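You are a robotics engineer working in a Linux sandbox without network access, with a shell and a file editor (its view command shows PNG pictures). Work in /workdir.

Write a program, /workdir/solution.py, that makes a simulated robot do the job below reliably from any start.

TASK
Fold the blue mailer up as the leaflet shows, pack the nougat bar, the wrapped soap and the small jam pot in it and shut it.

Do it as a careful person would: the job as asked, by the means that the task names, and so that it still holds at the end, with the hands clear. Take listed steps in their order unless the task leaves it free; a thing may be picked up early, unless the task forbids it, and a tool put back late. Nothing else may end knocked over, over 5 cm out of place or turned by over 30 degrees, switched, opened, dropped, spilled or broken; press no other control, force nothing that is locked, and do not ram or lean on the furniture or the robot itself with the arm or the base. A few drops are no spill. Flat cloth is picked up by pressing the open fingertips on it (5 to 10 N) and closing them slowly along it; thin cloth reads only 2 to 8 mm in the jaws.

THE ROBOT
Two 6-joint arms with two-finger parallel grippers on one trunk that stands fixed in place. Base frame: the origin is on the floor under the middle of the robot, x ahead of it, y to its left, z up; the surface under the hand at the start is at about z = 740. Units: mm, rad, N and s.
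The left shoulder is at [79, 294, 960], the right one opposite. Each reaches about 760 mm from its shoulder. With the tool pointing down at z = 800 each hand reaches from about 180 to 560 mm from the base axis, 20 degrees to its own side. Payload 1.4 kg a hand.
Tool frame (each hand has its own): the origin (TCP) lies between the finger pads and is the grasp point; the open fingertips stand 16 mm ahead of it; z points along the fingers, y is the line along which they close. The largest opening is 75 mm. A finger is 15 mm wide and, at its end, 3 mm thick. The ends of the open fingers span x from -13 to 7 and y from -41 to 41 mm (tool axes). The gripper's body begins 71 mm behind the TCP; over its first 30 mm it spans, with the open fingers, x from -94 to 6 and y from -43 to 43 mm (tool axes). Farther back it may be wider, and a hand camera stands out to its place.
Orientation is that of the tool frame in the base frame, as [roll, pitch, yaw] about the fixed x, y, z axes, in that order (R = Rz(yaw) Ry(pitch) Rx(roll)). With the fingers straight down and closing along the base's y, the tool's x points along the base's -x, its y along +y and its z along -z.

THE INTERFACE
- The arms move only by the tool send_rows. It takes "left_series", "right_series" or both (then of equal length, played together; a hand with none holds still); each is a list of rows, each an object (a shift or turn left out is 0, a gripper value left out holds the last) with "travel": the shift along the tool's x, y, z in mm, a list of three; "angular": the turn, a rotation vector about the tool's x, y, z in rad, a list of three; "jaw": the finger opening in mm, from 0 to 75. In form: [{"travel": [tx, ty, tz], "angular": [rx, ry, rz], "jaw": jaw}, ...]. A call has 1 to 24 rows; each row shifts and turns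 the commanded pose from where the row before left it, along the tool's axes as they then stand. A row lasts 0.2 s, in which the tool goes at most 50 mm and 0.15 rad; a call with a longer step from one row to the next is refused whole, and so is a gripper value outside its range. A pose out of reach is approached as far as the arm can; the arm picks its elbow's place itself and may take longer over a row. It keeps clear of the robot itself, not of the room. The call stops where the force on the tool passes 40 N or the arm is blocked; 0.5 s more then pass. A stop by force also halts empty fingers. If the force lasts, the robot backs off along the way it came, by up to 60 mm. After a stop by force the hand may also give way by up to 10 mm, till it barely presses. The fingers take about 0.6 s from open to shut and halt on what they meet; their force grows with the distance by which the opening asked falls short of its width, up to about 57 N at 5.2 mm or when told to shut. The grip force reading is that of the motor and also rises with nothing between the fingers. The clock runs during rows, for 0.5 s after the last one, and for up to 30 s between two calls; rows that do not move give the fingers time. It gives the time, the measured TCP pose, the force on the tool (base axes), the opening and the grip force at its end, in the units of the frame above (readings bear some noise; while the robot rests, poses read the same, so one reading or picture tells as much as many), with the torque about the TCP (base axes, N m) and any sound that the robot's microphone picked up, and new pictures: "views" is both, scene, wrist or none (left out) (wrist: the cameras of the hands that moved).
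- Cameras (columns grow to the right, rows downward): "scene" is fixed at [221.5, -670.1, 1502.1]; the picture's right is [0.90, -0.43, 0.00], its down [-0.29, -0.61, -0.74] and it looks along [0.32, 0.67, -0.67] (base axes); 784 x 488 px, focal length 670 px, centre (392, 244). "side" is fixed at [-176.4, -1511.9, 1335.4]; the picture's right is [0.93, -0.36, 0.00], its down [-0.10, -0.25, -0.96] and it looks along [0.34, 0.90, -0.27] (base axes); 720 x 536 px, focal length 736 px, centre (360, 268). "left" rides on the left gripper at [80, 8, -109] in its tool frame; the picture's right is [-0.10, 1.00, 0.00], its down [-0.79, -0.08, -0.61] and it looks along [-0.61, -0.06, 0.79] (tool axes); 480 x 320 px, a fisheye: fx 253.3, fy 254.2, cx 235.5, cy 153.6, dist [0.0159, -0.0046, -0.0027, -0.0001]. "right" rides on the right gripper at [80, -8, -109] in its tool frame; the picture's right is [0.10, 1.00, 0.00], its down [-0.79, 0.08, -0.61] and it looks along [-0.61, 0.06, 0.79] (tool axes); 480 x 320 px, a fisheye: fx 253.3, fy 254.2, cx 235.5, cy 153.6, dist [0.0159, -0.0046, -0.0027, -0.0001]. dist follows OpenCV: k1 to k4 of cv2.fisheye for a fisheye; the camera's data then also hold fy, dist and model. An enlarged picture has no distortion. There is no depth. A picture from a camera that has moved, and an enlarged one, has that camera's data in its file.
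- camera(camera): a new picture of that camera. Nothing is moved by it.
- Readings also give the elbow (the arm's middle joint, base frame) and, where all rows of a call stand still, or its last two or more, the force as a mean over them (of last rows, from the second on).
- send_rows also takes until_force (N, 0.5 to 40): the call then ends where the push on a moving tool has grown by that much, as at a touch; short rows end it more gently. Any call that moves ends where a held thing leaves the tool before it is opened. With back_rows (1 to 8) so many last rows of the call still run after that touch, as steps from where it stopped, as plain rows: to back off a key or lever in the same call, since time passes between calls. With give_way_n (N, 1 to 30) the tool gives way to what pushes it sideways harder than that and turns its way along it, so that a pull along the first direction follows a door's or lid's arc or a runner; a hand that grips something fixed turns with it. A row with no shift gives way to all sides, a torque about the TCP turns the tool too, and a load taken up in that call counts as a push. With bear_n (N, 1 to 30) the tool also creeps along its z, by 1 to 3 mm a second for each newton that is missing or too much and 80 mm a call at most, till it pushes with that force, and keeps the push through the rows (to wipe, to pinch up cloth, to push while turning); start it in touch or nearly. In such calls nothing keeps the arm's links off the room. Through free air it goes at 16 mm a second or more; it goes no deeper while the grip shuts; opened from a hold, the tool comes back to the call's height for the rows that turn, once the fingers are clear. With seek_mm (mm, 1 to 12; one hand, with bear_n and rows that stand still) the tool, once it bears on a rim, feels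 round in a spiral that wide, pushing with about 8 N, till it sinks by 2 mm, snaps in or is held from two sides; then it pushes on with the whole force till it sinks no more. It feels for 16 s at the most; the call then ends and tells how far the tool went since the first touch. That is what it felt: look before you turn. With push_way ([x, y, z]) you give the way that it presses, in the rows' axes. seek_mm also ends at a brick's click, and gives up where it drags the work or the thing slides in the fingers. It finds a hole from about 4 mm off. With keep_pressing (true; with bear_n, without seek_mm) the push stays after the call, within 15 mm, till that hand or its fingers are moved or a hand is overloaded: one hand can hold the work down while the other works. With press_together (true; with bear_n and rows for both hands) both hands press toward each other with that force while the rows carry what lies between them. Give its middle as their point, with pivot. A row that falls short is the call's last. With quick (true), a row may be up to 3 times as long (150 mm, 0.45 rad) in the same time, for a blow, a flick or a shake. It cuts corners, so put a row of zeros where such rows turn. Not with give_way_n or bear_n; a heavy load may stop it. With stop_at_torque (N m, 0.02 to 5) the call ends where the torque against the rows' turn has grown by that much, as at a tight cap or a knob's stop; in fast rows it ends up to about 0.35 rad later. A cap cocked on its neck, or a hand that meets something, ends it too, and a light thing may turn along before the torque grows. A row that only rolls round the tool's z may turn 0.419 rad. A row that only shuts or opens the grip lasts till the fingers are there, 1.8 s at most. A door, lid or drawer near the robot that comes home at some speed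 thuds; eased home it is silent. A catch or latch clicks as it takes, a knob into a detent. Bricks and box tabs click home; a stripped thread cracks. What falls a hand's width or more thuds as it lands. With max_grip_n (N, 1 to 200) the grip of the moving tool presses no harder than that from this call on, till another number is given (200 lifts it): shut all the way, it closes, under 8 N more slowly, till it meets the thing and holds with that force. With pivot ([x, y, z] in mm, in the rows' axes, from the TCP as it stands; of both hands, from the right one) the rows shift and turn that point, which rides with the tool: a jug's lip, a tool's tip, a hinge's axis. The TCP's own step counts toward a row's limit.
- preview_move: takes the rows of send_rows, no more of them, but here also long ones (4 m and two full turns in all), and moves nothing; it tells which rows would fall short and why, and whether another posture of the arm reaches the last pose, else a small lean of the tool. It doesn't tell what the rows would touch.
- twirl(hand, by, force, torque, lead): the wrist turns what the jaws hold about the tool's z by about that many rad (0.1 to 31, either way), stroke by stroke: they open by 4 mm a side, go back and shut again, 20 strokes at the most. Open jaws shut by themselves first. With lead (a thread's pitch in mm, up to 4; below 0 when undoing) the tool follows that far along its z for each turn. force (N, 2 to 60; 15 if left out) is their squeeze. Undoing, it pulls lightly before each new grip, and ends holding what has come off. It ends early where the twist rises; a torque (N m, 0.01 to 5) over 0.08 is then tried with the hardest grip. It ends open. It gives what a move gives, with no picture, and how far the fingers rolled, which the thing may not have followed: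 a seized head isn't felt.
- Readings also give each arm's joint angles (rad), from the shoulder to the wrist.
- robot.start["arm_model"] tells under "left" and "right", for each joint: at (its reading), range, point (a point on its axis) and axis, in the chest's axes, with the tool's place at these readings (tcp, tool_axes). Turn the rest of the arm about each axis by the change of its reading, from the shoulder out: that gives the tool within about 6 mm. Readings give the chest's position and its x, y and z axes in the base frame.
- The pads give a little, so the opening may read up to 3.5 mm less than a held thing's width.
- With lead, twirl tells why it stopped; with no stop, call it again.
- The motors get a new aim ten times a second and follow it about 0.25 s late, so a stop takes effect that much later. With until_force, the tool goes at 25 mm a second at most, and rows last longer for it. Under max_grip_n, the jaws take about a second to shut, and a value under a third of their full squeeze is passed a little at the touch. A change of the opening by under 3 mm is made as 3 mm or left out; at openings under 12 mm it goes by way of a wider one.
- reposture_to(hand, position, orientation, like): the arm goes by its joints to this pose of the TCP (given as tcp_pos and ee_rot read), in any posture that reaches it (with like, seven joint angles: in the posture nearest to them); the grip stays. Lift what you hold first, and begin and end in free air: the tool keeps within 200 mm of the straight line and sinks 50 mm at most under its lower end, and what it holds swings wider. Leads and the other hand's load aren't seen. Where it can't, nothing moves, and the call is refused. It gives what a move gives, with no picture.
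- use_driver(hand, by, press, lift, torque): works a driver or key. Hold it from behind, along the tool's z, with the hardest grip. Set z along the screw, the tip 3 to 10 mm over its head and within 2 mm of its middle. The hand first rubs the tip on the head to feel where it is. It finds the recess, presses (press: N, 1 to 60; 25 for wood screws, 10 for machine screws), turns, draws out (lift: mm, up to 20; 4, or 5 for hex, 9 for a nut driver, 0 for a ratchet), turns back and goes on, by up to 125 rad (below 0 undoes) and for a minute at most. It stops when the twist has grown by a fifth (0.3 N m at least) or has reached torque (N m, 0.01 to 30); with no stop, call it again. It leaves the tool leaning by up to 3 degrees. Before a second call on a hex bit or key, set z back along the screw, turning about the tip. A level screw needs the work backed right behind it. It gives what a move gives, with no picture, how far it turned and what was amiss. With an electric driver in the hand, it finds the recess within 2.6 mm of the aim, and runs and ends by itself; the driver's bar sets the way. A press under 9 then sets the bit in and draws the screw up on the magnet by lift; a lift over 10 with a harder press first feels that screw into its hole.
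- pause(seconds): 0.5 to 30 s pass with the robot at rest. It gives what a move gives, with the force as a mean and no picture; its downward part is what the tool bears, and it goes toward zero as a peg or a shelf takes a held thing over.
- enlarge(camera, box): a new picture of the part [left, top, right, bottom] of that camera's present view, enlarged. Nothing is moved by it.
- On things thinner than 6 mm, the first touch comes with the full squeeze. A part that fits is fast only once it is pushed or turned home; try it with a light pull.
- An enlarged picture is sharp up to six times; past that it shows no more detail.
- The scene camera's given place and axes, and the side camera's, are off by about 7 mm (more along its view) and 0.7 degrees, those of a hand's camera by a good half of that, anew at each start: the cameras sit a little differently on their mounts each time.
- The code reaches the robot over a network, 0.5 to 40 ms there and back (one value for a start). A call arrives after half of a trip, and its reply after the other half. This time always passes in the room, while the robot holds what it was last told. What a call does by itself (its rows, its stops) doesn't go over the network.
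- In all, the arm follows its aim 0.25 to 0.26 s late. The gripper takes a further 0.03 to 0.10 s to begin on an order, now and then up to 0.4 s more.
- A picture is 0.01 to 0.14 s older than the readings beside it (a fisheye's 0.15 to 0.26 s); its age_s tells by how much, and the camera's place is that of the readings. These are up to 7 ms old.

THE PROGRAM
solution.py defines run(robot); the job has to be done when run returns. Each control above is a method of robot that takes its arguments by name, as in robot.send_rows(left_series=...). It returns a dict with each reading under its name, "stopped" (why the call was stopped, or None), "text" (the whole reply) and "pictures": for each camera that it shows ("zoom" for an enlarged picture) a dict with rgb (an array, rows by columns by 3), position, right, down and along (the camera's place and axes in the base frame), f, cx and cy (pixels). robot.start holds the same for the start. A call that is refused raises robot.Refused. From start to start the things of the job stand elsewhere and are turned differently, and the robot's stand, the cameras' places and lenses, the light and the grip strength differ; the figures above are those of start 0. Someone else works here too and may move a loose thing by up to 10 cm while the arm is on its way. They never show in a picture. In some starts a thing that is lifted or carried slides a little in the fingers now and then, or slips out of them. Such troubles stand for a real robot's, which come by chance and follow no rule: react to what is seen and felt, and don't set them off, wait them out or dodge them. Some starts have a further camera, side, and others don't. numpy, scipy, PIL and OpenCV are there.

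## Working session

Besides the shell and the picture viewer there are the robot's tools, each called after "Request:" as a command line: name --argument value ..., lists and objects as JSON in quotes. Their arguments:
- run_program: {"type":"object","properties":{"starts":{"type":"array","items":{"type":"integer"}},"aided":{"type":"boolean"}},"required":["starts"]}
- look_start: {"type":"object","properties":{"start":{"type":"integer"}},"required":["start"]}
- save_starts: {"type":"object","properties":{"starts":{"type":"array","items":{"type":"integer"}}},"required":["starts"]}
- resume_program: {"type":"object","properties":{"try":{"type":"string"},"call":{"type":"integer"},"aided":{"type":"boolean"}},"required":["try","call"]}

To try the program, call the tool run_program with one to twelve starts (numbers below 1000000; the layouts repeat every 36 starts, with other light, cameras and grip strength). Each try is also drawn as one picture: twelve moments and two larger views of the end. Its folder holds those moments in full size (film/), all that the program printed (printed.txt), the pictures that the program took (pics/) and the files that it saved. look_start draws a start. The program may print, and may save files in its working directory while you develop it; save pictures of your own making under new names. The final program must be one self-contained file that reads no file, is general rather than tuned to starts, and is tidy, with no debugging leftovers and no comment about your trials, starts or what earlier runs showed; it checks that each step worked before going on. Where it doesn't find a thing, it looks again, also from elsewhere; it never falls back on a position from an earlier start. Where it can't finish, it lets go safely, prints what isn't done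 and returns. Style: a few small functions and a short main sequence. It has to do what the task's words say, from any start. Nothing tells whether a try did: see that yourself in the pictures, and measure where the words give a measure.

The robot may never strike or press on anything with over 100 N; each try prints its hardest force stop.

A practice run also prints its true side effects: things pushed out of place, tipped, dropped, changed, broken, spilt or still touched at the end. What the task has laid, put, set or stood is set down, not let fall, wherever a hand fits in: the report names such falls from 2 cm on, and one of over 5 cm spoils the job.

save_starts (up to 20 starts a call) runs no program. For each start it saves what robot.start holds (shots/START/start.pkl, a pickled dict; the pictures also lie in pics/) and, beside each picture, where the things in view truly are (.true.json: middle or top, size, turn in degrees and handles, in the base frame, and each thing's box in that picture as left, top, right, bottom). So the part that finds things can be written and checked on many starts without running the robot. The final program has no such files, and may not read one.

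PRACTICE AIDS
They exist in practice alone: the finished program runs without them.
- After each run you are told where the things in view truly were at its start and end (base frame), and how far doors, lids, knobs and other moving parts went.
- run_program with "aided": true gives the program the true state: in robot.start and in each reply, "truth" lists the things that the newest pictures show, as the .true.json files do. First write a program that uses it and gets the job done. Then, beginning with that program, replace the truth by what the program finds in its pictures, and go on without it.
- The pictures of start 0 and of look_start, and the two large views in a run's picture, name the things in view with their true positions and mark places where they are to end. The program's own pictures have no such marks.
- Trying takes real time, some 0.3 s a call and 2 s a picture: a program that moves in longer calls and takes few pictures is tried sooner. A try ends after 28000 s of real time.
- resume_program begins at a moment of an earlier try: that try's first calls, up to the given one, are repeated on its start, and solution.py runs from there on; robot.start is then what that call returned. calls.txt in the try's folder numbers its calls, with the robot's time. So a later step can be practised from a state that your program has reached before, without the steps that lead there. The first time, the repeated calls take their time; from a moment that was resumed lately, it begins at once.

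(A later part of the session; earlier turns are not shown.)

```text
truly, at the start (base frame, mm): blue mailer middle [456.0, -181.0, 741.0], turned -95.0 degrees; nougat bar middle [486.0, 140.0, 748.0], turned 116.0 degrees; blue mailer inside top [460.0, -181.0, 743.0], turned -95.0 degrees; wrapped soap middle [684.0, 50.0, 750.0], turned 136.0 degrees; small jam pot middle [680.0, 146.0, 755.0], turned -144.0 degrees; blue mailer front wall middle [369.0, -173.0, 741.0], turned to 0.0 degrees (shut 90.0, open 0.0); blue mailer right front ear middle [359.0, -287.0, 741.0], turned to -0.0 degrees (shut 90.0, open 0.0); blue mailer left front ear middle [381.0, -58.0, 741.0], turned to -0.0 degrees (shut 90.0, open 0.0); blue mailer right outer wall middle [444.0, -304.0, 741.0], turned to -0.0 degrees (shut 90.0, open 0.0); blue mailer left outer wall middle [468.0, -58.0, 741.0], turned to -0.0 degrees (shut 90.0, open 0.0); blue mailer right wall top middle [441.0, -338.0, 741.0], turned to 0.0 degrees (shut 90.0, open 0.0); blue mailer back wall middle [542.0, -189.0, 741.0], turned to -0.0 degrees (shut 90.0, open 0.0); blue mailer left wall top middle [471.0, -24.0, 741.0], turned to 0.0 degrees (shut 90.0, open 0.0); blue mailer right inner wall middle [437.0, -371.0, 741.0], turned to 0.0 degrees (shut 90.0, open 0.0); blue mailer right back ear middle [530.0, -304.0, 741.0], turned to 0.0 degrees (shut 90.0, open 0.0); blue mailer left inner wall middle [474.0, 9.0, 741.0], turned to 0.0 degrees (shut 90.0, open 0.0)
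truly, at the end (base frame, mm): blue mailer middle [401.0, -83.0, 741.0], turned -89.0 degrees; blue mailer right wall top middle [402.0, -173.0, 803.0], turned to 81.2 degrees (shut 90.0, open 0.0); blue mailer right outer wall middle [402.0, -176.0, 772.0], turned to 89.6 degrees (shut 90.0, open 0.0); blue mailer right inner wall middle [402.0, -169.0, 774.0], turned to 98.0 degrees (shut 90.0, open 0.0); blue mailer right lid wing middle [403.0, -164.0, 778.0], turned to 92.7 degrees (shut 90.0, open 0.0); blue mailer lid middle [401.0, -83.0, 800.0], turned to 91.2 degrees (shut 90.0, open 0.0); blue mailer front wall middle [344.0, -84.0, 772.0], turned to 89.1 degrees (shut 90.0, open 0.0); blue mailer tuck flap middle [347.0, -84.0, 771.0], turned to 88.4 degrees (shut 90.0, open 0.0); blue mailer back wall middle [457.0, -82.0, 772.0], turned to 91.3 degrees (shut 90.0, open 0.0); blue mailer left wall top middle [399.0, 7.0, 803.0], turned to 79.3 degrees (shut 90.0, open 0.0); blue mailer left lid wing middle [400.0, -6.0, 778.0], turned to 103.3 degrees (shut 90.0, open 0.0); blue mailer left outer wall middle [399.0, 11.0, 772.0], turned to 89.6 degrees (shut 90.0, open 0.0); blue mailer left inner wall middle [399.0, 3.0, 774.0], turned to 99.9 degrees (shut 90.0, open 0.0)
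truly, parts that move: blue mailer front wall turns from 90 (shut) to 0 (open) degrees: 0 at the start, 0 to 137.4 on the way, 89.1 at the end; blue mailer right front ear turns from 90 (shut) to 0 (open) degrees: -0 at the start, -2.3 to 172 on the way, 89.5 at the end; blue mailer left front ear turns from 90 (shut) to 0 (open) degrees: -0 at the start, -2.2 to 164.7 on the way, 89.5 at the end; blue mailer right outer wall turns from 90 (shut) to 0 (open) degrees: -0 at the start, -1.2 to 90.4 on the way, 89.6 at the end; blue mailer left outer wall turns from 90 (shut) to 0 (open) degrees: -0 at the start, -4.8 to 90.5 on the way, 89.6 at the end; blue mailer right wall top turns from 90 (shut) to 0 (open) degrees: 0 at the start, 0 to 99.4 on the way, 81.2 at the end; blue mailer back wall turns from 90 (shut) to 0 (open) degrees: -0 at the start, -0.9 to 92.3 on the way, 91.3 at the end; blue mailer left wall top turns from 90 (shut) to 0 (open) degrees: 0 at the start, -1.3 to 80.2 on the way, 79.3 at the end
The mailer is folded, packed and shut.

start 226: the program ran to its end; ended at 637 s after 405 calls; force stops 1, the hardest at 40 N; side effects: none; picture: runs/086_start226/film.png
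truly, at the start (base frame, mm): blue mailer middle [474.0, -308.0, 741.0], turned -117.0 degrees; nougat bar middle [711.0, -30.0, 748.0], turned 100.0 degrees; blue mailer inside top [478.0, -310.0, 743.0], turned -117.0 degrees; wrapped soap middle [497.0, 14.0, 750.0], turned 66.0 degrees; small jam pot middle [417.0, -14.0, 755.0], turned -51.0 degrees; blue mailer right front ear middle [346.0, -373.0, 741.0], turned to -0.0 degrees (shut 90.0, open 0.0); blue mailer front wall middle [397.0, -269.0, 741.0], turned to 0.0 degrees (shut 90.0, open 0.0); blue mailer right outer wall middle [418.0, -419.0, 741.0], turned to -0.0 degrees (shut 90.0, open 0.0); blue mailer right wall top middle [403.0, -449.0, 741.0], turned to 0.0 degrees (shut 90.0, open 0.0); blue mailer right inner wall middle [388.0, -479.0, 741.0], turned to 0.0 degrees (shut 90.0, open 0.0); blue mailer left front ear middle [449.0, -167.0, 741.0], turned to -0.0 degrees (shut 90.0, open 0.0); blue mailer right back ear middle [499.0, -450.0, 741.0], turned to 0.0 degrees (shut 90.0, open 0.0); blue mailer back wall middle [552.0, -348.0, 741.0], turned to -0.0 degrees (shut 90.0, open 0.0); blue mailer left outer wall middle [530.0, -198.0, 741.0], turned to -0.0 degrees (shut 90.0, open 0.0); blue mailer left wall top middle [545.0, -168.0, 741.0], turned to 0.0 degrees (shut 90.0, open 0.0); blue mailer left back ear middle [602.0, -244.0, 741.0], turned to 0.0 degrees (shut 90.0, open 0.0)
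truly, at the end (base frame, mm): blue mailer middle [404.0, -84.0, 741.0], turned -91.0 degrees; blue mailer right wall top middle [402.0, -174.0, 803.0], turned to 81.0 degrees (shut 90.0, open 0.0); blue mailer right outer wall middle [401.0, -177.0, 772.0], turned to 89.6 degrees (shut 90.0, open 0.0); blue mailer right inner wall middle [402.0, -170.0, 774.0], turned to 98.2 degrees (shut 90.0, open 0.0); blue mailer right lid wing middle [402.0, -165.0, 778.0], turned to 93.2 degrees (shut 90.0, open 0.0); blue mailer front wall middle [347.0, -83.0, 772.0], turned to 89.1 degrees (shut 90.0, open 0.0); blue mailer tuck flap middle [350.0, -83.0, 771.0], turned to 88.4 degrees (shut 90.0, open 0.0); blue mailer lid middle [404.0, -84.0, 800.0], turned to 91.2 degrees (shut 90.0, open 0.0); blue mailer back wall middle [459.0, -85.0, 772.0], turned to 91.3 degrees (shut 90.0, open 0.0); blue mailer left lid wing middle [406.0, -7.0, 778.0], turned to 103.3 degrees (shut 90.0, open 0.0); blue mailer left wall top middle [406.0, 6.0, 803.0], turned to 82.7 degrees (shut 90.0, open 0.0)
truly, parts that move: blue mailer right front ear turns from 90 (shut) to 0 (open) degrees: -0 at the start, -2.4 to 172 on the way, 89.5 at the end; blue mailer front wall turns from 90 (shut) to 0 (open) degrees: 0 at the start, 0 to 137.7 on the way, 89.1 at the end; blue mailer right outer wall turns from 90 (shut) to 0 (open) degrees: -0 at the start, -0.8 to 90.4 on the way, 89.6 at the end; blue mailer right wall top turns from 90 (shut) to 0 (open) degrees: 0 at the start, -0.2 to 99.2 on the way, 81 at the end; blue mailer right inner wall turns from 90 (shut) to 0 (open) degrees: 0 at the start, 0 to 108.2 on the way, 98.2 at the end; blue mailer left front ear turns from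 90 (shut) to 0 (open) degrees: -0 at the start, -2.3 to 165.6 on the way, 89.5 at the end; blue mailer right back ear turns from 90 (shut) to 0 (open) degrees: 0 at the start, -1.5 to 172 on the way, 89.5 at the end; blue mailer back wall turns from 90 (shut) to 0 (open) degrees: -0 at the start, -2.2 to 91.3 on the way, 91.3 at the end
The mailer is folded, packed and shut.

start 227: the program ran to its end; ended at 438 s after 289 calls; force stops 2, the hardest at 40 N; side effects: none; picture: runs/086_start227/film.png
truly, at the start (base frame, mm): blue mailer middle [442.0, -174.0, 741.0], turned -101.0 degrees; nougat bar middle [494.0, 120.0, 748.0], turned 67.0 degrees; blue mailer inside top [446.0, -175.0, 743.0], turned -101.0 degrees; wrapped soap middle [675.0, 66.0, 750.0], turned 96.0 degrees; small jam pot middle [560.0, 26.0, 755.0], turned -177.0 degrees; blue mailer front wall middle [357.0, -158.0, 741.0], turned to 0.0 degrees (shut 90.0, open 0.0); blue mailer right front ear middle [336.0, -272.0, 741.0], turned to -0.0 degrees (shut 90.0, open 0.0); blue mailer right outer wall middle [419.0, -296.0, 741.0], turned to -0.0 degrees (shut 90.0, open 0.0); blue mailer right wall top middle [413.0, -330.0, 741.0], turned to 0.0 degrees (shut 90.0, open 0.0); blue mailer right inner wall middle [406.0, -362.0, 741.0], turned to 0.0 degrees (shut 90.0, open 0.0); blue mailer back wall middle [528.0, -191.0, 741.0], turned to -0.0 degrees (shut 90.0, open 0.0); blue mailer left front ear middle [379.0, -46.0, 741.0], turned to -0.0 degrees (shut 90.0, open 0.0); blue mailer right back ear middle [505.0, -303.0, 741.0], turned to 0.0 degrees (shut 90.0, open 0.0); blue mailer left outer wall middle [465.0, -53.0, 741.0], turned to -0.0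 degrees (shut 90.0, open 0.0); blue mailer left inner wall middle [477.0, 13.0, 741.0], turned to 0.0 degrees (shut 90.0, open 0.0); blue mailer left wall top middle [471.0, -19.0, 741.0], turned to 0.0 degrees (shut 90.0, open 0.0)
truly, at the end (base frame, mm): blue mailer middle [399.0, -185.0, 741.0], turned -130.0 degrees; nougat bar middle [405.0, -186.0, 751.0], turned 140.0 degrees; blue mailer inside top [403.0, -188.0, 743.0], turned -130.0 degrees; wrapped soap middle [675.0, 66.0, 750.0], turned 96.0 degrees; small jam pot middle [372.0, -218.0, 758.0], turned 173.0 degrees; blue mailer right lid wing middle [377.0, -303.0, 858.0], turned to 0.3 degrees (shut 90.0, open 0.0); blue mailer right wall top middle [342.0, -254.0, 803.0], turned to 80.9 degrees (shut 90.0, open 0.0); blue mailer tuck flap middle [445.0, -223.0, 939.0], turned to 0.4 degrees (shut 90.0, open 0.0); blue mailer right outer wall middle [339.0, -257.0, 772.0], turned to 89.6 degrees (shut 90.0, open 0.0); blue mailer right inner wall middle [344.0, -252.0, 774.0], turned to 98.3 degrees (shut 90.0, open 0.0); blue mailer lid middle [444.0, -223.0, 857.0], turned to -0.1 degrees (shut 90.0, open 0.0); blue mailer back wall middle [443.0, -222.0, 772.0], turned to 89.1 degrees (shut 90.0, open 0.0); blue mailer front wall middle [356.0, -149.0, 772.0], turned to 89.2 degrees (shut 90.0, open 0.0); blue mailer left lid wing middle [511.0, -143.0, 858.0], turned to 0.0 degrees (shut 90.0, open 0.0); blue mailer left wall top middle [457.0, -116.0, 803.0], turned to 82.4 degrees (shut 90.0, open 0.0); blue mailer left inner wall middle [455.0, -119.0, 773.0], turned to 96.8 degrees (shut 90.0, open 0.0)
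truly, parts that move: blue mailer front wall turns from 90 (shut) to 0 (open) degrees: 0 at the start, 0 to 137.8 on the way, 89.2 at the end; blue mailer right front ear turns from 90 (shut) to 0 (open) degrees: -0 at the start, -2.4 to 171.2 on the way, 89.5 at the end; blue mailer right outer wall turns from 90 (shut) to 0 (open) degrees: -0 at the start, -1 to 90.4 on the way, 89.6 at the end; blue mailer right wall top turns from 90 (shut) to 0 (open) degrees: 0 at the start, 0 to 98 on the way, 80.9 at the end; blue mailer right inner wall turns from 90 (shut) to 0 (open) degrees: 0 at the start, 0 to 108.8 on the way, 98.3 at the end; blue mailer back wall turns from 90 (shut) to 0 (open) degrees: -0 at the start, -1.7 to 92.4 on the way, 89.1 at the end; blue mailer left front ear turns from 90 (shut) to 0 (open) degrees: -0 at the start, -2.3 to 166.8 on the way, 89.5 at the end; blue mailer right back ear turns from 90 (shut) to 0 (open) degrees: 0 at the start, -1.3 to 172 on the way, 89.5 at the end
Stopped: the left hand met something. Not done: packing the goods, shutting the lid

start 228: the program ran to its end; ended at 556 s after 359 calls; force stops 0; side effects: none; picture: runs/086_start228/film.png
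truly, at the start (base frame, mm): blue mailer middle [382.0, -133.0, 741.0], turned -85.0 degrees; nougat bar middle [709.0, 197.0, 748.0], turned -157.0 degrees; blue mailer inside top [386.0, -132.0, 743.0], turned -85.0 degrees; wrapped soap middle [549.0, 117.0, 750.0], turned 129.0 degrees; small jam pot middle [385.0, 209.0, 755.0], turned 110.0 degrees; blue mailer front wall middle [296.0, -141.0, 741.0], turned to -0.0 degrees (shut 90.0, open 0.0); blue mailer left front ear middle [286.0, -26.0, 741.0], turned to -0.0 degrees (shut 90.0, open 0.0); blue mailer left outer wall middle [371.0, -9.0, 741.0], turned to -0.0 degrees (shut 90.0, open 0.0); blue mailer left wall top middle [368.0, 25.0, 741.0], turned to 0.0 degrees (shut 90.0, open 0.0); blue mailer right front ear middle [308.0, -255.0, 741.0], turned to -0.0 degrees (shut 90.0, open 0.0); blue mailer back wall middle [469.0, -124.0, 741.0], turned to -0.0 degrees (shut 90.0, open 0.0); blue mailer right outer wall middle [394.0, -256.0, 741.0], turned to -0.0 degrees (shut 90.0, open 0.0); blue mailer left back ear middle [457.0, -10.0, 741.0], turned to 0.0 degrees (shut 90.0, open 0.0); blue mailer left inner wall middle [365.0, 58.0, 741.0], turned to 0.0 degrees (shut 90.0, open 0.0); blue mailer right wall top middle [397.0, -290.0, 741.0], turned to 0.0 degrees (shut 90.0, open 0.0); blue mailer right back ear middle [478.0, -239.0, 741.0], turned to 0.0 degrees (shut 90.0, open 0.0)
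truly, at the end (base frame, mm): blue mailer middle [393.0, -84.0, 741.0], turned -90.0 degrees; blue mailer right wall top middle [394.0, -174.0, 803.0], turned to 81.7 degrees (shut 90.0, open 0.0); blue mailer right outer wall middle [394.0, -177.0, 772.0], turned to 89.6 degrees (shut 90.0, open 0.0); blue mailer right inner wall middle [394.0, -170.0, 773.0], turned to 97.5 degrees (shut 90.0, open 0.0); blue mailer right lid wing middle [394.0, -165.0, 779.0], turned to 91.8 degrees (shut 90.0, open 0.0); blue mailer lid middle [393.0, -84.0, 801.0], turned to 89.9 degrees (shut 90.0, open 0.0); blue mailer tuck flap middle [339.0, -84.0, 773.0], turned to 89.7 degrees (shut 90.0, open 0.0); blue mailer front wall middle [336.0, -84.0, 772.0], turned to 89.1 degrees (shut 90.0, open 0.0); blue mailer back wall middle [449.0, -84.0, 772.0], turned to 91.3 degrees (shut 90.0, open 0.0); blue mailer left wall top middle [392.0, 6.0, 803.0], turned to 80.4 degrees (shut 90.0, open 0.0); blue mailer left lid wing middle [392.0, -7.0, 779.0], turned to 103.3 degrees (shut 90.0, open 0.0); blue mailer left outer wall middle [392.0, 10.0, 772.0], turned to 89.6 degrees (shut 90.0, open 0.0)
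truly, parts that move: blue mailer front wall turns from 90 (shut) to 0 (open) degrees: -0 at the start, -0 to 137.4 on the way, 89.1 at the end; blue mailer left front ear turns from 90 (shut) to 0 (open) degrees: -0 at the start, -2 to 165.4 on the way, 89.5 at the end; blue mailer left outer wall turns from 90 (shut) to 0 (open) degrees: -0 at the start, -4.5 to 90.5 on the way, 89.6 at the end; blue mailer left wall top turns from 90 (shut) to 0 (open) degrees: 0 at the start, -0.7 to 80.5 on the way, 80.4 at the end; blue mailer right front ear turns from 90 (shut) to 0 (open) degrees: -0 at the start, -2 to 172 on the way, 89.5 at the end; blue mailer back wall turns from 90 (shut) to 0 (open) degrees: -0 at the start, -2.3 to 92.4 on the way, 91.3 at the end; blue mailer right outer wall turns from 90 (shut) to 0 (open) degrees: -0 at the start, -1.2 to 90.4 on the way, 89.6 at the end; blue mailer left back ear turns from 90 (shut) to 0 (open) degrees: 0 at the start, -0.7 to 172 on the way, 89.5 at the end
The mailer is folded, packed and shut.

start 229: the program ran to its end; ended at 515 s after 329 calls; force stops 0; side effects: none; picture: runs/086_start229/film.png
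truly, at the start (base frame, mm): blue mailer middle [434.0, -195.0, 741.0], turned -101.0 degrees; nougat bar middle [609.0, 118.0, 748.0], turned 167.0 degrees; blue mailer inside top [438.0, -196.0, 743.0], turned -101.0 degrees; wrapped soap middle [506.0, 79.0, 750.0], turned -102.0 degrees; small jam pot middle [393.0, 58.0, 755.0], turned 103.0 degrees; blue mailer front wall middle [349.0, -179.0, 741.0], turned to -0.0 degrees (shut 90.0, open 0.0); blue mailer right front ear middle [328.0, -292.0, 741.0], turned to -0.0 degrees (shut 90.0, open 0.0); blue mailer right outer wall middle [411.0, -317.0, 741.0], turned to -0.0 degrees (shut 90.0, open 0.0); blue mailer left front ear middle [371.0, -66.0, 741.0], turned to -0.0 degrees (shut 90.0, open 0.0); blue mailer right wall top middle [405.0, -350.0, 741.0], turned to 0.0 degrees (shut 90.0, open 0.0); blue mailer left outer wall middle [457.0, -73.0, 741.0], turned to -0.0 degrees (shut 90.0, open 0.0); blue mailer back wall middle [520.0, -211.0, 741.0], turned to -0.0 degrees (shut 90.0, open 0.0); blue mailer right inner wall middle [398.0, -383.0, 741.0], turned to 0.0 degrees (shut 90.0, open 0.0); blue mailer left inner wall middle [470.0, -7.0, 741.0], turned to 0.0 degrees (shut 90.0, open 0.0); blue mailer right back ear middle [497.0, -324.0, 741.0], turned to 0.0 degrees (shut 90.0, open 0.0); blue mailer left wall top middle [463.0, -40.0, 741.0], turned to 0.0 degrees (shut 90.0, open 0.0)
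truly, at the end (base frame, mm): blue mailer middle [391.0, -88.0, 741.0], turned -91.0 degrees; blue mailer right wall top middle [390.0, -178.0, 803.0], turned to 81.3 degrees (shut 90.0, open 0.0); blue mailer right outer wall middle [390.0, -181.0, 772.0], turned to 89.6 degrees (shut 90.0, open 0.0); blue mailer right inner wall middle [390.0, -174.0, 774.0], turned to 98.0 degrees (shut 90.0, open 0.0); blue mailer right lid wing middle [390.0, -169.0, 779.0], turned to 92.0 degrees (shut 90.0, open 0.0); blue mailer lid middle [391.0, -88.0, 802.0], turned to 89.4 degrees (shut 90.0, open 0.0); blue mailer tuck flap middle [337.0, -87.0, 774.0], turned to 90.2 degrees (shut 90.0, open 0.0); blue mailer front wall middle [334.0, -87.0, 772.0], turned to 89.1 degrees (shut 90.0, open 0.0); blue mailer back wall middle [447.0, -89.0, 772.0], turned to 91.3 degrees (shut 90.0, open 0.0); blue mailer left lid wing middle [392.0, -11.0, 780.0], turned to 103.3 degrees (shut 90.0, open 0.0); blue mailer left wall top middle [392.0, 2.0, 803.0], turned to 80.1 degrees (shut 90.0, open 0.0); blue mailer left outer wall middle [392.0, 6.0, 772.0], turned to 89.6 degrees (shut 90.0, open 0.0); blue mailer left inner wall middle [392.0, -1.0, 774.0], turned to 99.2 degrees (shut 90.0, open 0.0)
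truly, parts that move: blue mailer front wall turns from 90 (shut) to 0 (open) degrees: -0 at the start, -0 to 137.8 on the way, 89.1 at the end; blue mailer right front ear turns from 90 (shut) to 0 (open) degrees: -0 at the start, -2.5 to 171.2 on the way, 89.5 at the end; blue mailer right outer wall turns from 90 (shut) to 0 (open) degrees: -0 at the start, -1.2 to 90.4 on the way, 89.6 at the end; blue mailer left front ear turns from 90 (shut) to 0 (open) degrees: -0 at the start, -2.5 to 165.9 on the way, 89.5 at the end; blue mailer right wall top turns from 90 (shut) to 0 (open) degrees: 0 at the start, -0.1 to 99.1 on the way, 81.3 at the end; blue mailer left outer wall turns from 90 (shut) to 0 (open) degrees: -0 at the start, -5.8 to 90.5 on the way, 89.6 at the end; blue mailer back wall turns from 90 (shut) to 0 (open) degrees: -0 at the start, -1.4 to 92.4 on the way, 91.3 at the end; blue mailer right inner wall turns from 90 (shut) to 0 (open) degrees: 0 at the start, -0.1 to 100.8 on the way, 98 at the end
The mailer is folded, packed and shut.

start 251: the program ran to its end; ended at 548 s after 341 calls; force stops 0; side effects: none; picture: runs/086_start251/film.png
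truly, at the start (base frame, mm): blue mailer middle [425.0, -181.0, 741.0], turned -101.0 degrees; nougat bar middle [761.0, 147.0, 748.0], turned -63.0 degrees; blue mailer inside top [429.0, -182.0, 743.0], turned -101.0 degrees; wrapped soap middle [453.0, 91.0, 750.0], turned -162.0 degrees; small jam pot middle [591.0, 83.0, 755.0], turned -2.0 degrees; blue mailer front wall middle [340.0, -164.0, 741.0], turned to -0.0 degrees (shut 90.0, open 0.0); blue mailer right front ear middle [319.0, -277.0, 741.0], turned to -0.0 degrees (shut 90.0, open 0.0); blue mailer left front ear middle [364.0, -51.0, 741.0], turned to -0.0 degrees (shut 90.0, open 0.0); blue mailer right outer wall middle [401.0, -303.0, 741.0], turned to -0.0 degrees (shut 90.0, open 0.0); blue mailer left outer wall middle [450.0, -59.0, 741.0], turned to -0.0 degrees (shut 90.0, open 0.0); blue mailer back wall middle [511.0, -198.0, 741.0], turned to -0.0 degrees (shut 90.0, open 0.0); blue mailer right wall top middle [394.0, -336.0, 741.0], turned to 0.0 degrees (shut 90.0, open 0.0); blue mailer left inner wall middle [463.0, 6.0, 741.0], turned to 0.0 degrees (shut 90.0, open 0.0); blue mailer left wall top middle [456.0, -26.0, 741.0], turned to 0.0 degrees (shut 90.0, open 0.0); blue mailer right back ear middle [487.0, -310.0, 741.0], turned to 0.0 degrees (shut 90.0, open 0.0); blue mailer right inner wall middle [388.0, -368.0, 741.0], turned to 0.0 degrees (shut 90.0, open 0.0)
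truly, at the end (base frame, mm): blue mailer middle [398.0, -85.0, 741.0], turned -90.0 degrees; blue mailer right wall top middle [398.0, -175.0, 803.0], turned to 80.7 degrees (shut 90.0, open 0.0); blue mailer right outer wall middle [398.0, -179.0, 772.0], turned to 89.6 degrees (shut 90.0, open 0.0); blue mailer right inner wall middle [398.0, -172.0, 774.0], turned to 98.5 degrees (shut 90.0, open 0.0); blue mailer right lid wing middle [398.0, -166.0, 779.0], turned to 92.1 degrees (shut 90.0, open 0.0); blue mailer lid middle [399.0, -85.0, 801.0], turned to 89.8 degrees (shut 90.0, open 0.0); blue mailer tuck flap middle [344.0, -85.0, 773.0], turned to 89.8 degrees (shut 90.0, open 0.0); blue mailer front wall middle [341.0, -85.0, 772.0], turned to 89.1 degrees (shut 90.0, open 0.0); blue mailer back wall middle [454.0, -85.0, 772.0], turned to 91.3 degrees (shut 90.0, open 0.0); blue mailer left wall top middle [399.0, 5.0, 803.0], turned to 80.9 degrees (shut 90.0, open 0.0); blue mailer left lid wing middle [398.0, -8.0, 780.0], turned to 102.9 degrees (shut 90.0, open 0.0); blue mailer left outer wall middle [399.0, 8.0, 772.0], turned to 89.6 degrees (shut 90.0, open 0.0)
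truly, parts that move: blue mailer front wall turns from 90 (shut) to 0 (open) degrees: -0 at the start, -0 to 138.6 on the way, 89.1 at the end; blue mailer right front ear turns from 90 (shut) to 0 (open) degrees: -0 at the start, -3.1 to 172 on the way, 89.5 at the end; blue mailer left front ear turns from 90 (shut) to 0 (open) degrees: -0 at the start, -3 to 166.1 on the way, 89.5 at the end; blue mailer right outer wall turns from 90 (shut) to 0 (open) degrees: -0 at the start, -1.5 to 90.4 on the way, 89.6 at the end; blue mailer left outer wall turns from 90 (shut) to 0 (open) degrees: -0 at the start, -2.5 to 90.5 on the way, 89.6 at the end; blue mailer back wall turns from 90 (shut) to 0 (open) degrees: -0 at the start, -1.6 to 92.2 on the way, 91.3 at the end; blue mailer right wall top turns from 90 (shut) to 0 (open) degrees: 0 at the start, 0 to 98.1 on the way, 80.7 at the end; blue mailer left inner wall turns from 90 (shut) to 0 (open) degrees: 0 at the start, 0 to 124.1 on the way, 98.4 at the end
The mailer is folded, packed and shut.
```

```bash
cd /workdir; tail -40 runs/086_start227/log.txt | cut -c1-220; wc -l src/*.py
```

```text
248 l 378 take_hold to -133,298,7 e 1,-0,-0 F -2,-1,0 w 29.2 g5 | bar[495,119,10]y71t1 soap[675,66,10]y96t0 pot[560,26,15]y-177t0
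249 l 379 pack to -135,303,42 e -2,-1,-2 F 0,-1,-1 w 29.2 g5 | bar[494,123,42]y71t0 soap[675,66,10]y96t0 pot[560,26,15]y-177t0
250 l 382 pack to -30,175,45 e -1,1,-1 F 5,-0,-1 w 29.2 g5 | bar[499,-36,45]y140t0 soap[675,66,10]y96t0 pot[560,26,15]y-177t0
251 l 383 pack to -30,175,89 e -3,-0,-3 F 2,-0,-3 w 29.2 g5 | bar[497,-35,86]y140t0 soap[675,66,10]y96t0 pot[560,26,15]y-177t0
  LOOK 13 l pack n=177/289 d [ 1.  0. -2. -6. -3.  0.] box 389,-183,-40.6 l=3.3(-0.1) | 400,-185,0] y-40 t0
254 l 387 pack to -8,0,89 e -1,-1,3 F -9,3,-1 w 29.2 g4 | bar[396,-183,93]y139t1 soap[675,66,10]y96t0 pot[560,26,15]y-177t0
255 l 389 pack to -0,0,17 e -2,0,0 F 1,-1,1 w 29.2 g5 | bar[406,-185,18]y140t1 soap[675,66,10]y96t0 pot[560,26,15]y-177t0
256 l 391 pack to -0,0,9 e -2,-1,1 F -5,3,1 w 29.2 g4 | bar[405,-186,12]y140t0 soap[675,66,10]y96t0 pot[560,26,15]y-177t0
257 l 393 pack to -0,0,19 e -1,-0,-2 F 0,0,-2 w 36.3 g0 | bar[405,-186,11]y140t0 soap[675,66,10]y96t0 pot[560,26,15]y-177t0
258 l 396 pack to -30,175,129 e -0,-0,-3 F -2,-0,-1 w 36.3 g0 | bar[405,-186,11]y140t0 soap[675,66,10]y96t0 pot[560,26,15]y-177t0
259 l 397 pack_goods to -29,263,82 e -1,2,-0 F -5,-1,1 w 75.0 g0 | bar[405,-186,11]y140t0 soap[675,66,10]y96t0 pot[560,26,15]y-177t0
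  GOOD jam pot 0.65 (array([548.,  29.]), 0) | bar[405,-186,11]y140t0 soap[675,66,10]y96t0 pot[560,26,15]y-177t0
SAVED packjam  at call 261
262 l 400 take_hold to -14,265,11 e -1,0,0 F -6,-1,1 w 67.0 g0 | bar[405,-186,11]y140t0 soap[675,66,10]y96t0 pot[560,26,15]y-177t0
263 l 403 take_hold to -14,265,12 e -0,0,-1 F 1,1,-2 w 43.9 g16 | bar[405,-186,11]y140t0 soap[675,66,10]y96t0 pot[560,26,15]y-177t0
264 l 405 pack to -20,264,48 e -2,-0,-3 F -0,0,-3 w 43.9 g16 | bar[405,-186,11]y140t0 soap[675,66,10]y96t0 pot[554,30,48]y-177t0
265 l 406 pack to -30,175,53 e -0,2,-0 F 4,0,-4 w 43.9 g17 | bar[405,-186,11]y140t0 soap[675,66,10]y96t0 pot[489,-31,53]y171t1
266 l 407 pack to -30,175,97 e -2,1,-2 F 0,0,-2 w 43.9 g17 | bar[405,-186,11]y140t0 soap[675,66,10]y96t0 pot[488,-30,96]y171t1
  LOOK 14 l pack n=185/307 d [-1.  1. -0.  0. -1. -0.] box 389,-184,-40.7 l=4.3(-0.1) | 400,-185,0] y-40 t0
269 l 411 pack to -8,-46,97 e -1,-1,0 F -11,5,-2 w 43.9 g16 | bar[405,-186,11]y140t0 soap[675,66,10]y96t0 pot[361,-214,96]y171t1
270 l 414 pack to 0,-46,25 e -2,0,0 F -1,1,-0 w 43.6 g15 | bar[405,-186,11]y140t0 soap[675,66,10]y96t0 pot[371,-216,19]y173t1
271 l 415 pack to 0,-46,17 e 1,1,6 F 6,-3,7 w 43.6 g14 | bar[405,-186,11]y140t0 soap[675,66,10]y96t0 pot[372,-218,18]y173t0
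272 l 417 pack to 0,-46,27 e -0,0,-0 F 10,-4,-2 w 50.5 g0 | bar[405,-186,11]y140t0 soap[675,66,10]y96t0 pot[372,-218,18]y173t0
273 l 420 pack to -30,175,137 e -0,-1,-2 F 8,-0,0 w 50.5 g0 | bar[405,-186,11]y140t0 soap[675,66,10]y96t0 pot[372,-218,18]y173t0
274 l 423 pack_goods to 35,361,74 e 0,-1,-2 F -7,-1,-1 w 74.5 g0 | bar[405,-186,11]y140t0 soap[675,66,10]y96t0 pot[372,-218,18]y173t0
  GOOD soap 0.45 (array([662.,  70.]), 92) | bar[405,-186,11]y140t0 soap[675,66,10]y96t0 pot[372,-218,18]y173t0
SAVED dragsoap at call 276
277 l 426 take_hold to 47,373,7 e 18,5,35 F -6,-3,30 w 74.2 g0 | bar[405,-186,11]y140t0 soap[675,66,10]y96t0 pot[372,-218,18]y173t0
   TEXT 279 stopped in row 1 (left hand): the force on the tool passed its limit at 40 N (the readings are from after the stop); the commanded pose is now the mea
279 l 429 back_off to 52,375,10 e 0,0,0 F 10,4,-2 w 74.5 g0 | bar[405,-186,11]y140t0 soap[675,66,10]y96t0 pot[372,-218,18]y173t0
FAIL Blocked('the left hand met something')
END bar[405,-186,11]y140t0 soap[675,66,10]y96t0 pot[372,-218,18]y173t0
   SNAP 15 rwt=81 riw=98 [399,-185,0] y-40 t0
   SNAP 16 rwt=81 riw=98 [399,-185,0] y-40 t0
284 l 430 let_go to 32,360,81 e -3,-2,-3 F 13,3,-1 w 74.5 g0 | rwt=81 riw=98 lwt=82 [399,-185,0] y-40 t0
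285 r 432 let_go to 60,-230,288 e 3,1,-1 F -3,-2,-3 w 55.6 g0 | lwt=82 liw=97 rwt=81 [399,-185,0] y-40 t0
286 l 433 let_go to 12,383,156 e 2,-1,5 F 11,4,1 w 74.5 g0 | rwt=81 lwt=82 riw=98 [399,-185,0] y-40 t0
287 l 436 let_go to -457,379,205 e 3,-2,-2 F 2,0,-1 w 74.5 g0 | rwt=81 riw=98 bw=89 fw=89 [399,-185,0] y-40 t0
288 r 437 let_go to 79,-252,288 e 3,-1,-0 F -3,-1,-1 w 55.6 g0 | rwt=81 riw=98 bw=89 fw=89 [399,-185,0] y-40 t0
289 r 438 let_go to 65,-228,209 e 2,1,2 F 5,0,3 w 55.6 g0 | rwt=81 riw=98 bw=89 fw=89 [399,-185,0] y-40 t0
  178 src/a_geom.py
  191 src/b_vision.py
  327 src/c_robot.py
  434 src/d_fold.py
  218 src/e_pack.py
  101 src/f_close.py
   26 src/g_main.py
 1475 total
```

```bash
cd /workdir; cat src/e_pack.py
```

```text
# ---------------------------------------------------------------- the goods

Good = namedtuple('Good', 'name length width height tint depth grip_height grip_force slot')
GOODS = (Good('nougat bar', 85, 30, 17, vec(-.10, -.30), 17, 7, 5.5, 0),
         Good('soap', 58, 40, 20, vec(-.31, -.04), 20, 11.5, 14, 44),
         Good('jam pot', 45, 45, 30, vec(-.06, .22), 6, 15, 14, -46))
WOOD = vec(.25, .44)
HANDY_SPOT = vec(400, 45, TABLE)


def footprint(good):
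    if good.length == good.width:
        return np.array([rot(Z, angle) @ U for angle in range(0, 360, 15)]) * good.width / 2
    return np.array([(x * good.length / 2, y * good.width / 2, 0) for x, y in ((1, 1), (-1, 1), (-1, -1), (1, -1))])


def match_good(sight, good, middle, reach, cell, yaws):
    """The score and pose of the best match near middle: the good's tint within its outline, bare wood around."""
    picture, camera = sight
    half, count = int(70 / cell), int(reach / cell)
    colours, seen = plan_view(picture, camera, middle[:2] - cell * (half + count), (2 * (half + count) + 1,) * 2, cell,
                              good.height)
    tint = -np.diff(np.log(colours + 6))
    wood = seen & (norm(tint - WOOD, axis=-1) < .2)
    if wood.mean() < .1:
        return 0, None
    tint -= np.median(tint[wood], 0)
    share = tint @ good.tint / (good.tint @ good.tint)
    alike = np.float32(seen * np.clip(share, 0, 1) * (norm(tint - share[..., None] * good.tint, axis=-1) < .14))
    bare = np.float32(seen & (norm(tint, axis=-1) < .1))
    eye, matches = camera[:3, 3] - (*middle[:2], TABLE + good.height), []
    for yaw in yaws if good.length > good.width else [0]:
        top = footprint(good) @ rot(Z, yaw).T
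        outline = np.r_[top, top + (eye - top) * good.depth / (eye[2] + good.depth)][:, :2]
        shape = np.zeros((2 * half + 1,) * 2, 'f4')
        cv2.fillConvexPoly(shape, cv2.convexHull(np.int32((outline / cell + half) * 16)), 1, shift=4)
        ring = cv2.dilate(shape, np.ones((int(8 / cell) * 2 + 1,) * 2, 'u1')) - shape
        scores = (cv2.matchTemplate(alike, shape / shape.sum() - ring / ring.sum(), cv2.TM_CCORR)
                  * (.4 + .6 * cv2.matchTemplate(bare, ring / ring.sum(), cv2.TM_CCORR)))
        _, score, _, place = cv2.minMaxLoc(scores)
        matches.append((score, *(middle[:2] + cell * (vec(*place) - count)), yaw))
    score, x, y, yaw = max(matches)
    return score, pose(rot(Z, yaw), (x, y, TABLE))


def refine_good(sight, good, place):
    return match_good(sight, good, place[:3, 3], 14, 1, heading(place[:, 0]) + np.arange(-12, 12.1, 1.5))


def find_good(sight, good, middles):
    """The score and pose of the good within some 60 mm of any of these places."""
    score, place = max((match_good(sight, good, middle, 60, 3, np.arange(0, 180, 10)) for middle in middles),
                       key=lambda match: match[0])
    return refine_good(sight, good, place) if score > 0 else (0, None)


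def around(middle, along, across):
    return [middle + (x, y, 0) for x in along for y in across]


def survey_goods(bot, goods, turn):
    """Looks over the table from several places; gives the pose of each good that was found."""
    best = {good.name: (.35, None) for good in goods}
    for x, y, azimuth, lean in (270, 200, -20, 0), (400, 200, -60, 5), (490, 90, -10, 15), (380, 20, -80, 10):
        bot.go(LEFT, tool_at(leaning(azimuth + turn, lean), (x, y, TABLE + 200)), jaw=75, max_grip_n=200)
        sight = bot.photograph(LEFT)
        for good in goods:
            match = find_good(sight, good, around(vec(200, -130, TABLE), range(0, 601, 100), range(0, 501, 100)))
            best[good.name] = max(best[good.name], match, key=lambda match: match[0])
        if min(score for score, _ in best.values()) > .55:
            break
    return {name: place for name, (_, place) in best.items() if place is not None}


def hand_is_clear(bot, goal, others):
    """Whether the open hand keeps off the tray and the other goods at that pose."""
    hull = apply(inv(bot.box) @ goal, [(x, y, z) for x, z in ((-100, -55), (10, -55), (55, -90), (100, -110))
                                       for y in (-45, 45)])
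    tips = apply(goal, [(x, y, 10) for x in (-18, 12) for y in (-36, 36)])
    return (not np.all(abs(hull[:, :2]) < (70, 140), 1).any()
            and not any(np.all(abs(apply(inv(place), tips)[:, :2]) < (good.length / 2, good.width / 2), 1).any()
                        for good, place in others))


def hover_over(goal):
    return up(45) @ goal @ up(-30)


def plan_grasp(bot, good, place, others):
    """A grasp from which the good can be set into its slot: the poses for taking and for leaving it."""
    arm, middle = bot.arms[LEFT], place[:3, 3]
    bearing = arm.bearing(middle)
    turns = (0, -30, 30, -60, 60, -90) if good.length == good.width else [(heading(place[:, 0]) - bearing + 90) % 180 - 90]
    for lean in 32, 27, 37, 22:
        u = 1.6 * (lean - 32)
        ahead = np.clip(8 - u, -(good.length - good.width) / 2, (good.length - good.width) / 2) - 3
        for turn in turns:
            take = pose(rot(Z, bearing + turn), middle) @ tool_at(leaning(0, lean), (-ahead, 0, good.grip_height))
            if arm.ease([hover_over(take), take]) > .1 and hand_is_clear(bot, take, others):
                return take, tool_at(leaning(0, lean), (u, good.slot, good.grip_height + CARD / 2 + .5))


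def plan_drag(bot, good, place, others):
    """For a good that can't be packed as it lies: a grasp, if need be askew and by its near end, and its goal."""
    arm, middle, plans = bot.arms[LEFT], place[:3, 3], []
    bearing, homeward = arm.bearing(middle), arm.bearing(HANDY_SPOT)
    for axis, depth, width in (0, good.length, good.width), (1, good.width, good.length):
        angle = (heading(place[:, axis]) - bearing + 90) % 180 - 90 if depth != width else 0
        bites = (25, 18, 13) if depth != width else (depth / 2 + 7,)
        for most, bite, lean in product((90, 45, 30, 20, 12), bites, (-15, -5, 10, 25, 37, 42, 47, 51, 54)):
            turn, tip = np.clip(angle, -most, most), vec(bite - depth / 2, 0, .45 * good.height)
            roll = np.clip(1.5 * (angle - turn), -20, 20)
            start = tool_at(leaning(bearing + turn, lean, roll=roll), middle + rot(Z, bearing + angle) @ tip)
            end = tool_at(leaning(homeward, lean, roll=roll), HANDY_SPOT + rot(Z, homeward) @ (tip + 5 * min(lean, 0) * U))
            cost = abs(angle - turn) / 10 + (25 - bite) / 6 + abs(lean - 25) / 30 + max(0, lean - 47) / 5
            if width < 60 and (most == 90 or abs(angle) > most) and hand_is_clear(bot, start, others):
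                plans.append((cost, start, end))
    return next((plan for _, *plan in sorted(plans, key=lambda plan: plan[0])
                 if arm.ease(plan[:1]) > .03 and arm.ease([hover_over(plan[0]), *plan]) > .03), None)


def see_again(bot, good, place):
    """The good's pose from a close look, or None if it is gone; a weaker match will do where it was seen before."""
    sight = bot.photograph(LEFT)
    near_score, near = refine_good(sight, good, place)
    score, found = find_good(sight, good, around(place[:3, 3], (0, -70, 70), (0, -70, 70)))
    return near if near_score > max(.25, score - .15) else found if score > .42 else None


def stayed(before, after):
    return abs(after[:2, 3] - before[:2, 3]).max() < 12 and abs(after[:, 0] @ before[:, 1]) < sin(10)


def holding(bot):
    return bot.opening(LEFT) > 12


def back_off(bot):
    bot.go(LEFT, jaw=75)
    bot.go(LEFT, hover_over(bot.arms[LEFT].goal), step=15, max_grip_n=200)


def take_hold(bot, good, grasp, jaw):
    """Comes down round the good and shuts the fingers gently; tells whether it is in them."""
    def arrived():
        return norm(apply(bot.measured(LEFT), TIP) - apply(grasp, TIP)) < 11

    with suppress(Blocked):
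        bot.go(LEFT, up(23) @ grasp @ up(-12), grasp, jaw=jaw, step=12)
        if not arrived():
            bot.reply = bot.robot.pause(seconds=2)
        if arrived():
            bot.go(LEFT, *[up(k / 7) @ grasp for k in range(7)], jaw=0, max_grip_n=good.grip_force)
            if holding(bot):
                return True
    back_off(bot)
    return False


def drag(bot, good, start, end):
    """Takes hold of the good and slides it over the table."""
    if take_hold(bot, good, start, 75):
        bot.go(LEFT, up(2) @ end, step=15, turn=3)
        back_off(bot)


def pack(bot, good, take, leave):
    """Takes the good, carries it low to the tray and sets it down in its slot; tells whether it got there."""
    beside = shift(-30, 175 - good.slot) @ leave
    if not take_hold(bot, good, take, good.width + 22):
        return False
    for goal, step in (up(28) @ take @ up(-10), 10), (bot.box @ up(36) @ beside, 25), (bot.box @ up(80) @ beside, 25):
        bot.go(LEFT, goal, step=step, turn=6)
        if not holding(bot):
            return False
    bot.look(LEFT, {'lid': 2})
    bot.move(LEFT, shift(-8, 0, 80) @ leave, step=20)
    held = holding(bot)
    bot.move(LEFT, shift(0, 4, 30) @ leave, shift(0, 4, 16) @ leave, up(13) @ leave, up(8) @ leave, step=12)
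    bot.move(LEFT, leave, leave, step=3)
    bot.move(LEFT, leave, leave, leave, up(10) @ leave, jaw=bot.opening(LEFT) + 7, step=5)
    bot.move(LEFT, up(60) @ leave, shift(-20, 0, 100) @ leave, up(120) @ beside, step=25)
    return held


def pack_goods(bot):
    """Packs the goods, those first that can be taken as they lie."""
    left, places = list(GOODS), {}
    for attempt in range(16):
        if any(good.name not in places for good in left):
            places.update(survey_goods(bot, [good for good in left if good.name not in places], attempt % 3 * 12))
        known = sorted(((good, places[good.name]) for good in left if good.name in places),
                       key=lambda pair: norm(pair[1][:3, 3] - bot.arms[LEFT].points[0]))
        if not known:
            continue

        def plan(planner, good, place):
            return planner(bot, good, place, [pair for pair in known if pair[0] is not good])

        planner, good, place, poses = next(((planner, *pair, poses) for planner in (plan_grasp, plan_drag) for pair in known
                                            if (poses := plan(planner, *pair))), [None] * 4)
        if not poses:
            places.clear()
            continue
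        bot.go(LEFT, hover_over(poses[0]), jaw=75, max_grip_n=200)
        del places[good.name]
        now = see_again(bot, good, place)
        if now is not None and not stayed(place, now):
            places[good.name] = now
        elif now is not None and planner is plan_drag:
            drag(bot, good, *(plan(planner, good, now) or poses))
        elif now is not None and pack(bot, good, *(plan(planner, good, now) or poses)):
            left = [other for other in left if other is not good]
        if not left:
            return
    raise Stuck('not packed: ' + ', '.join(good.name for good in left))
```

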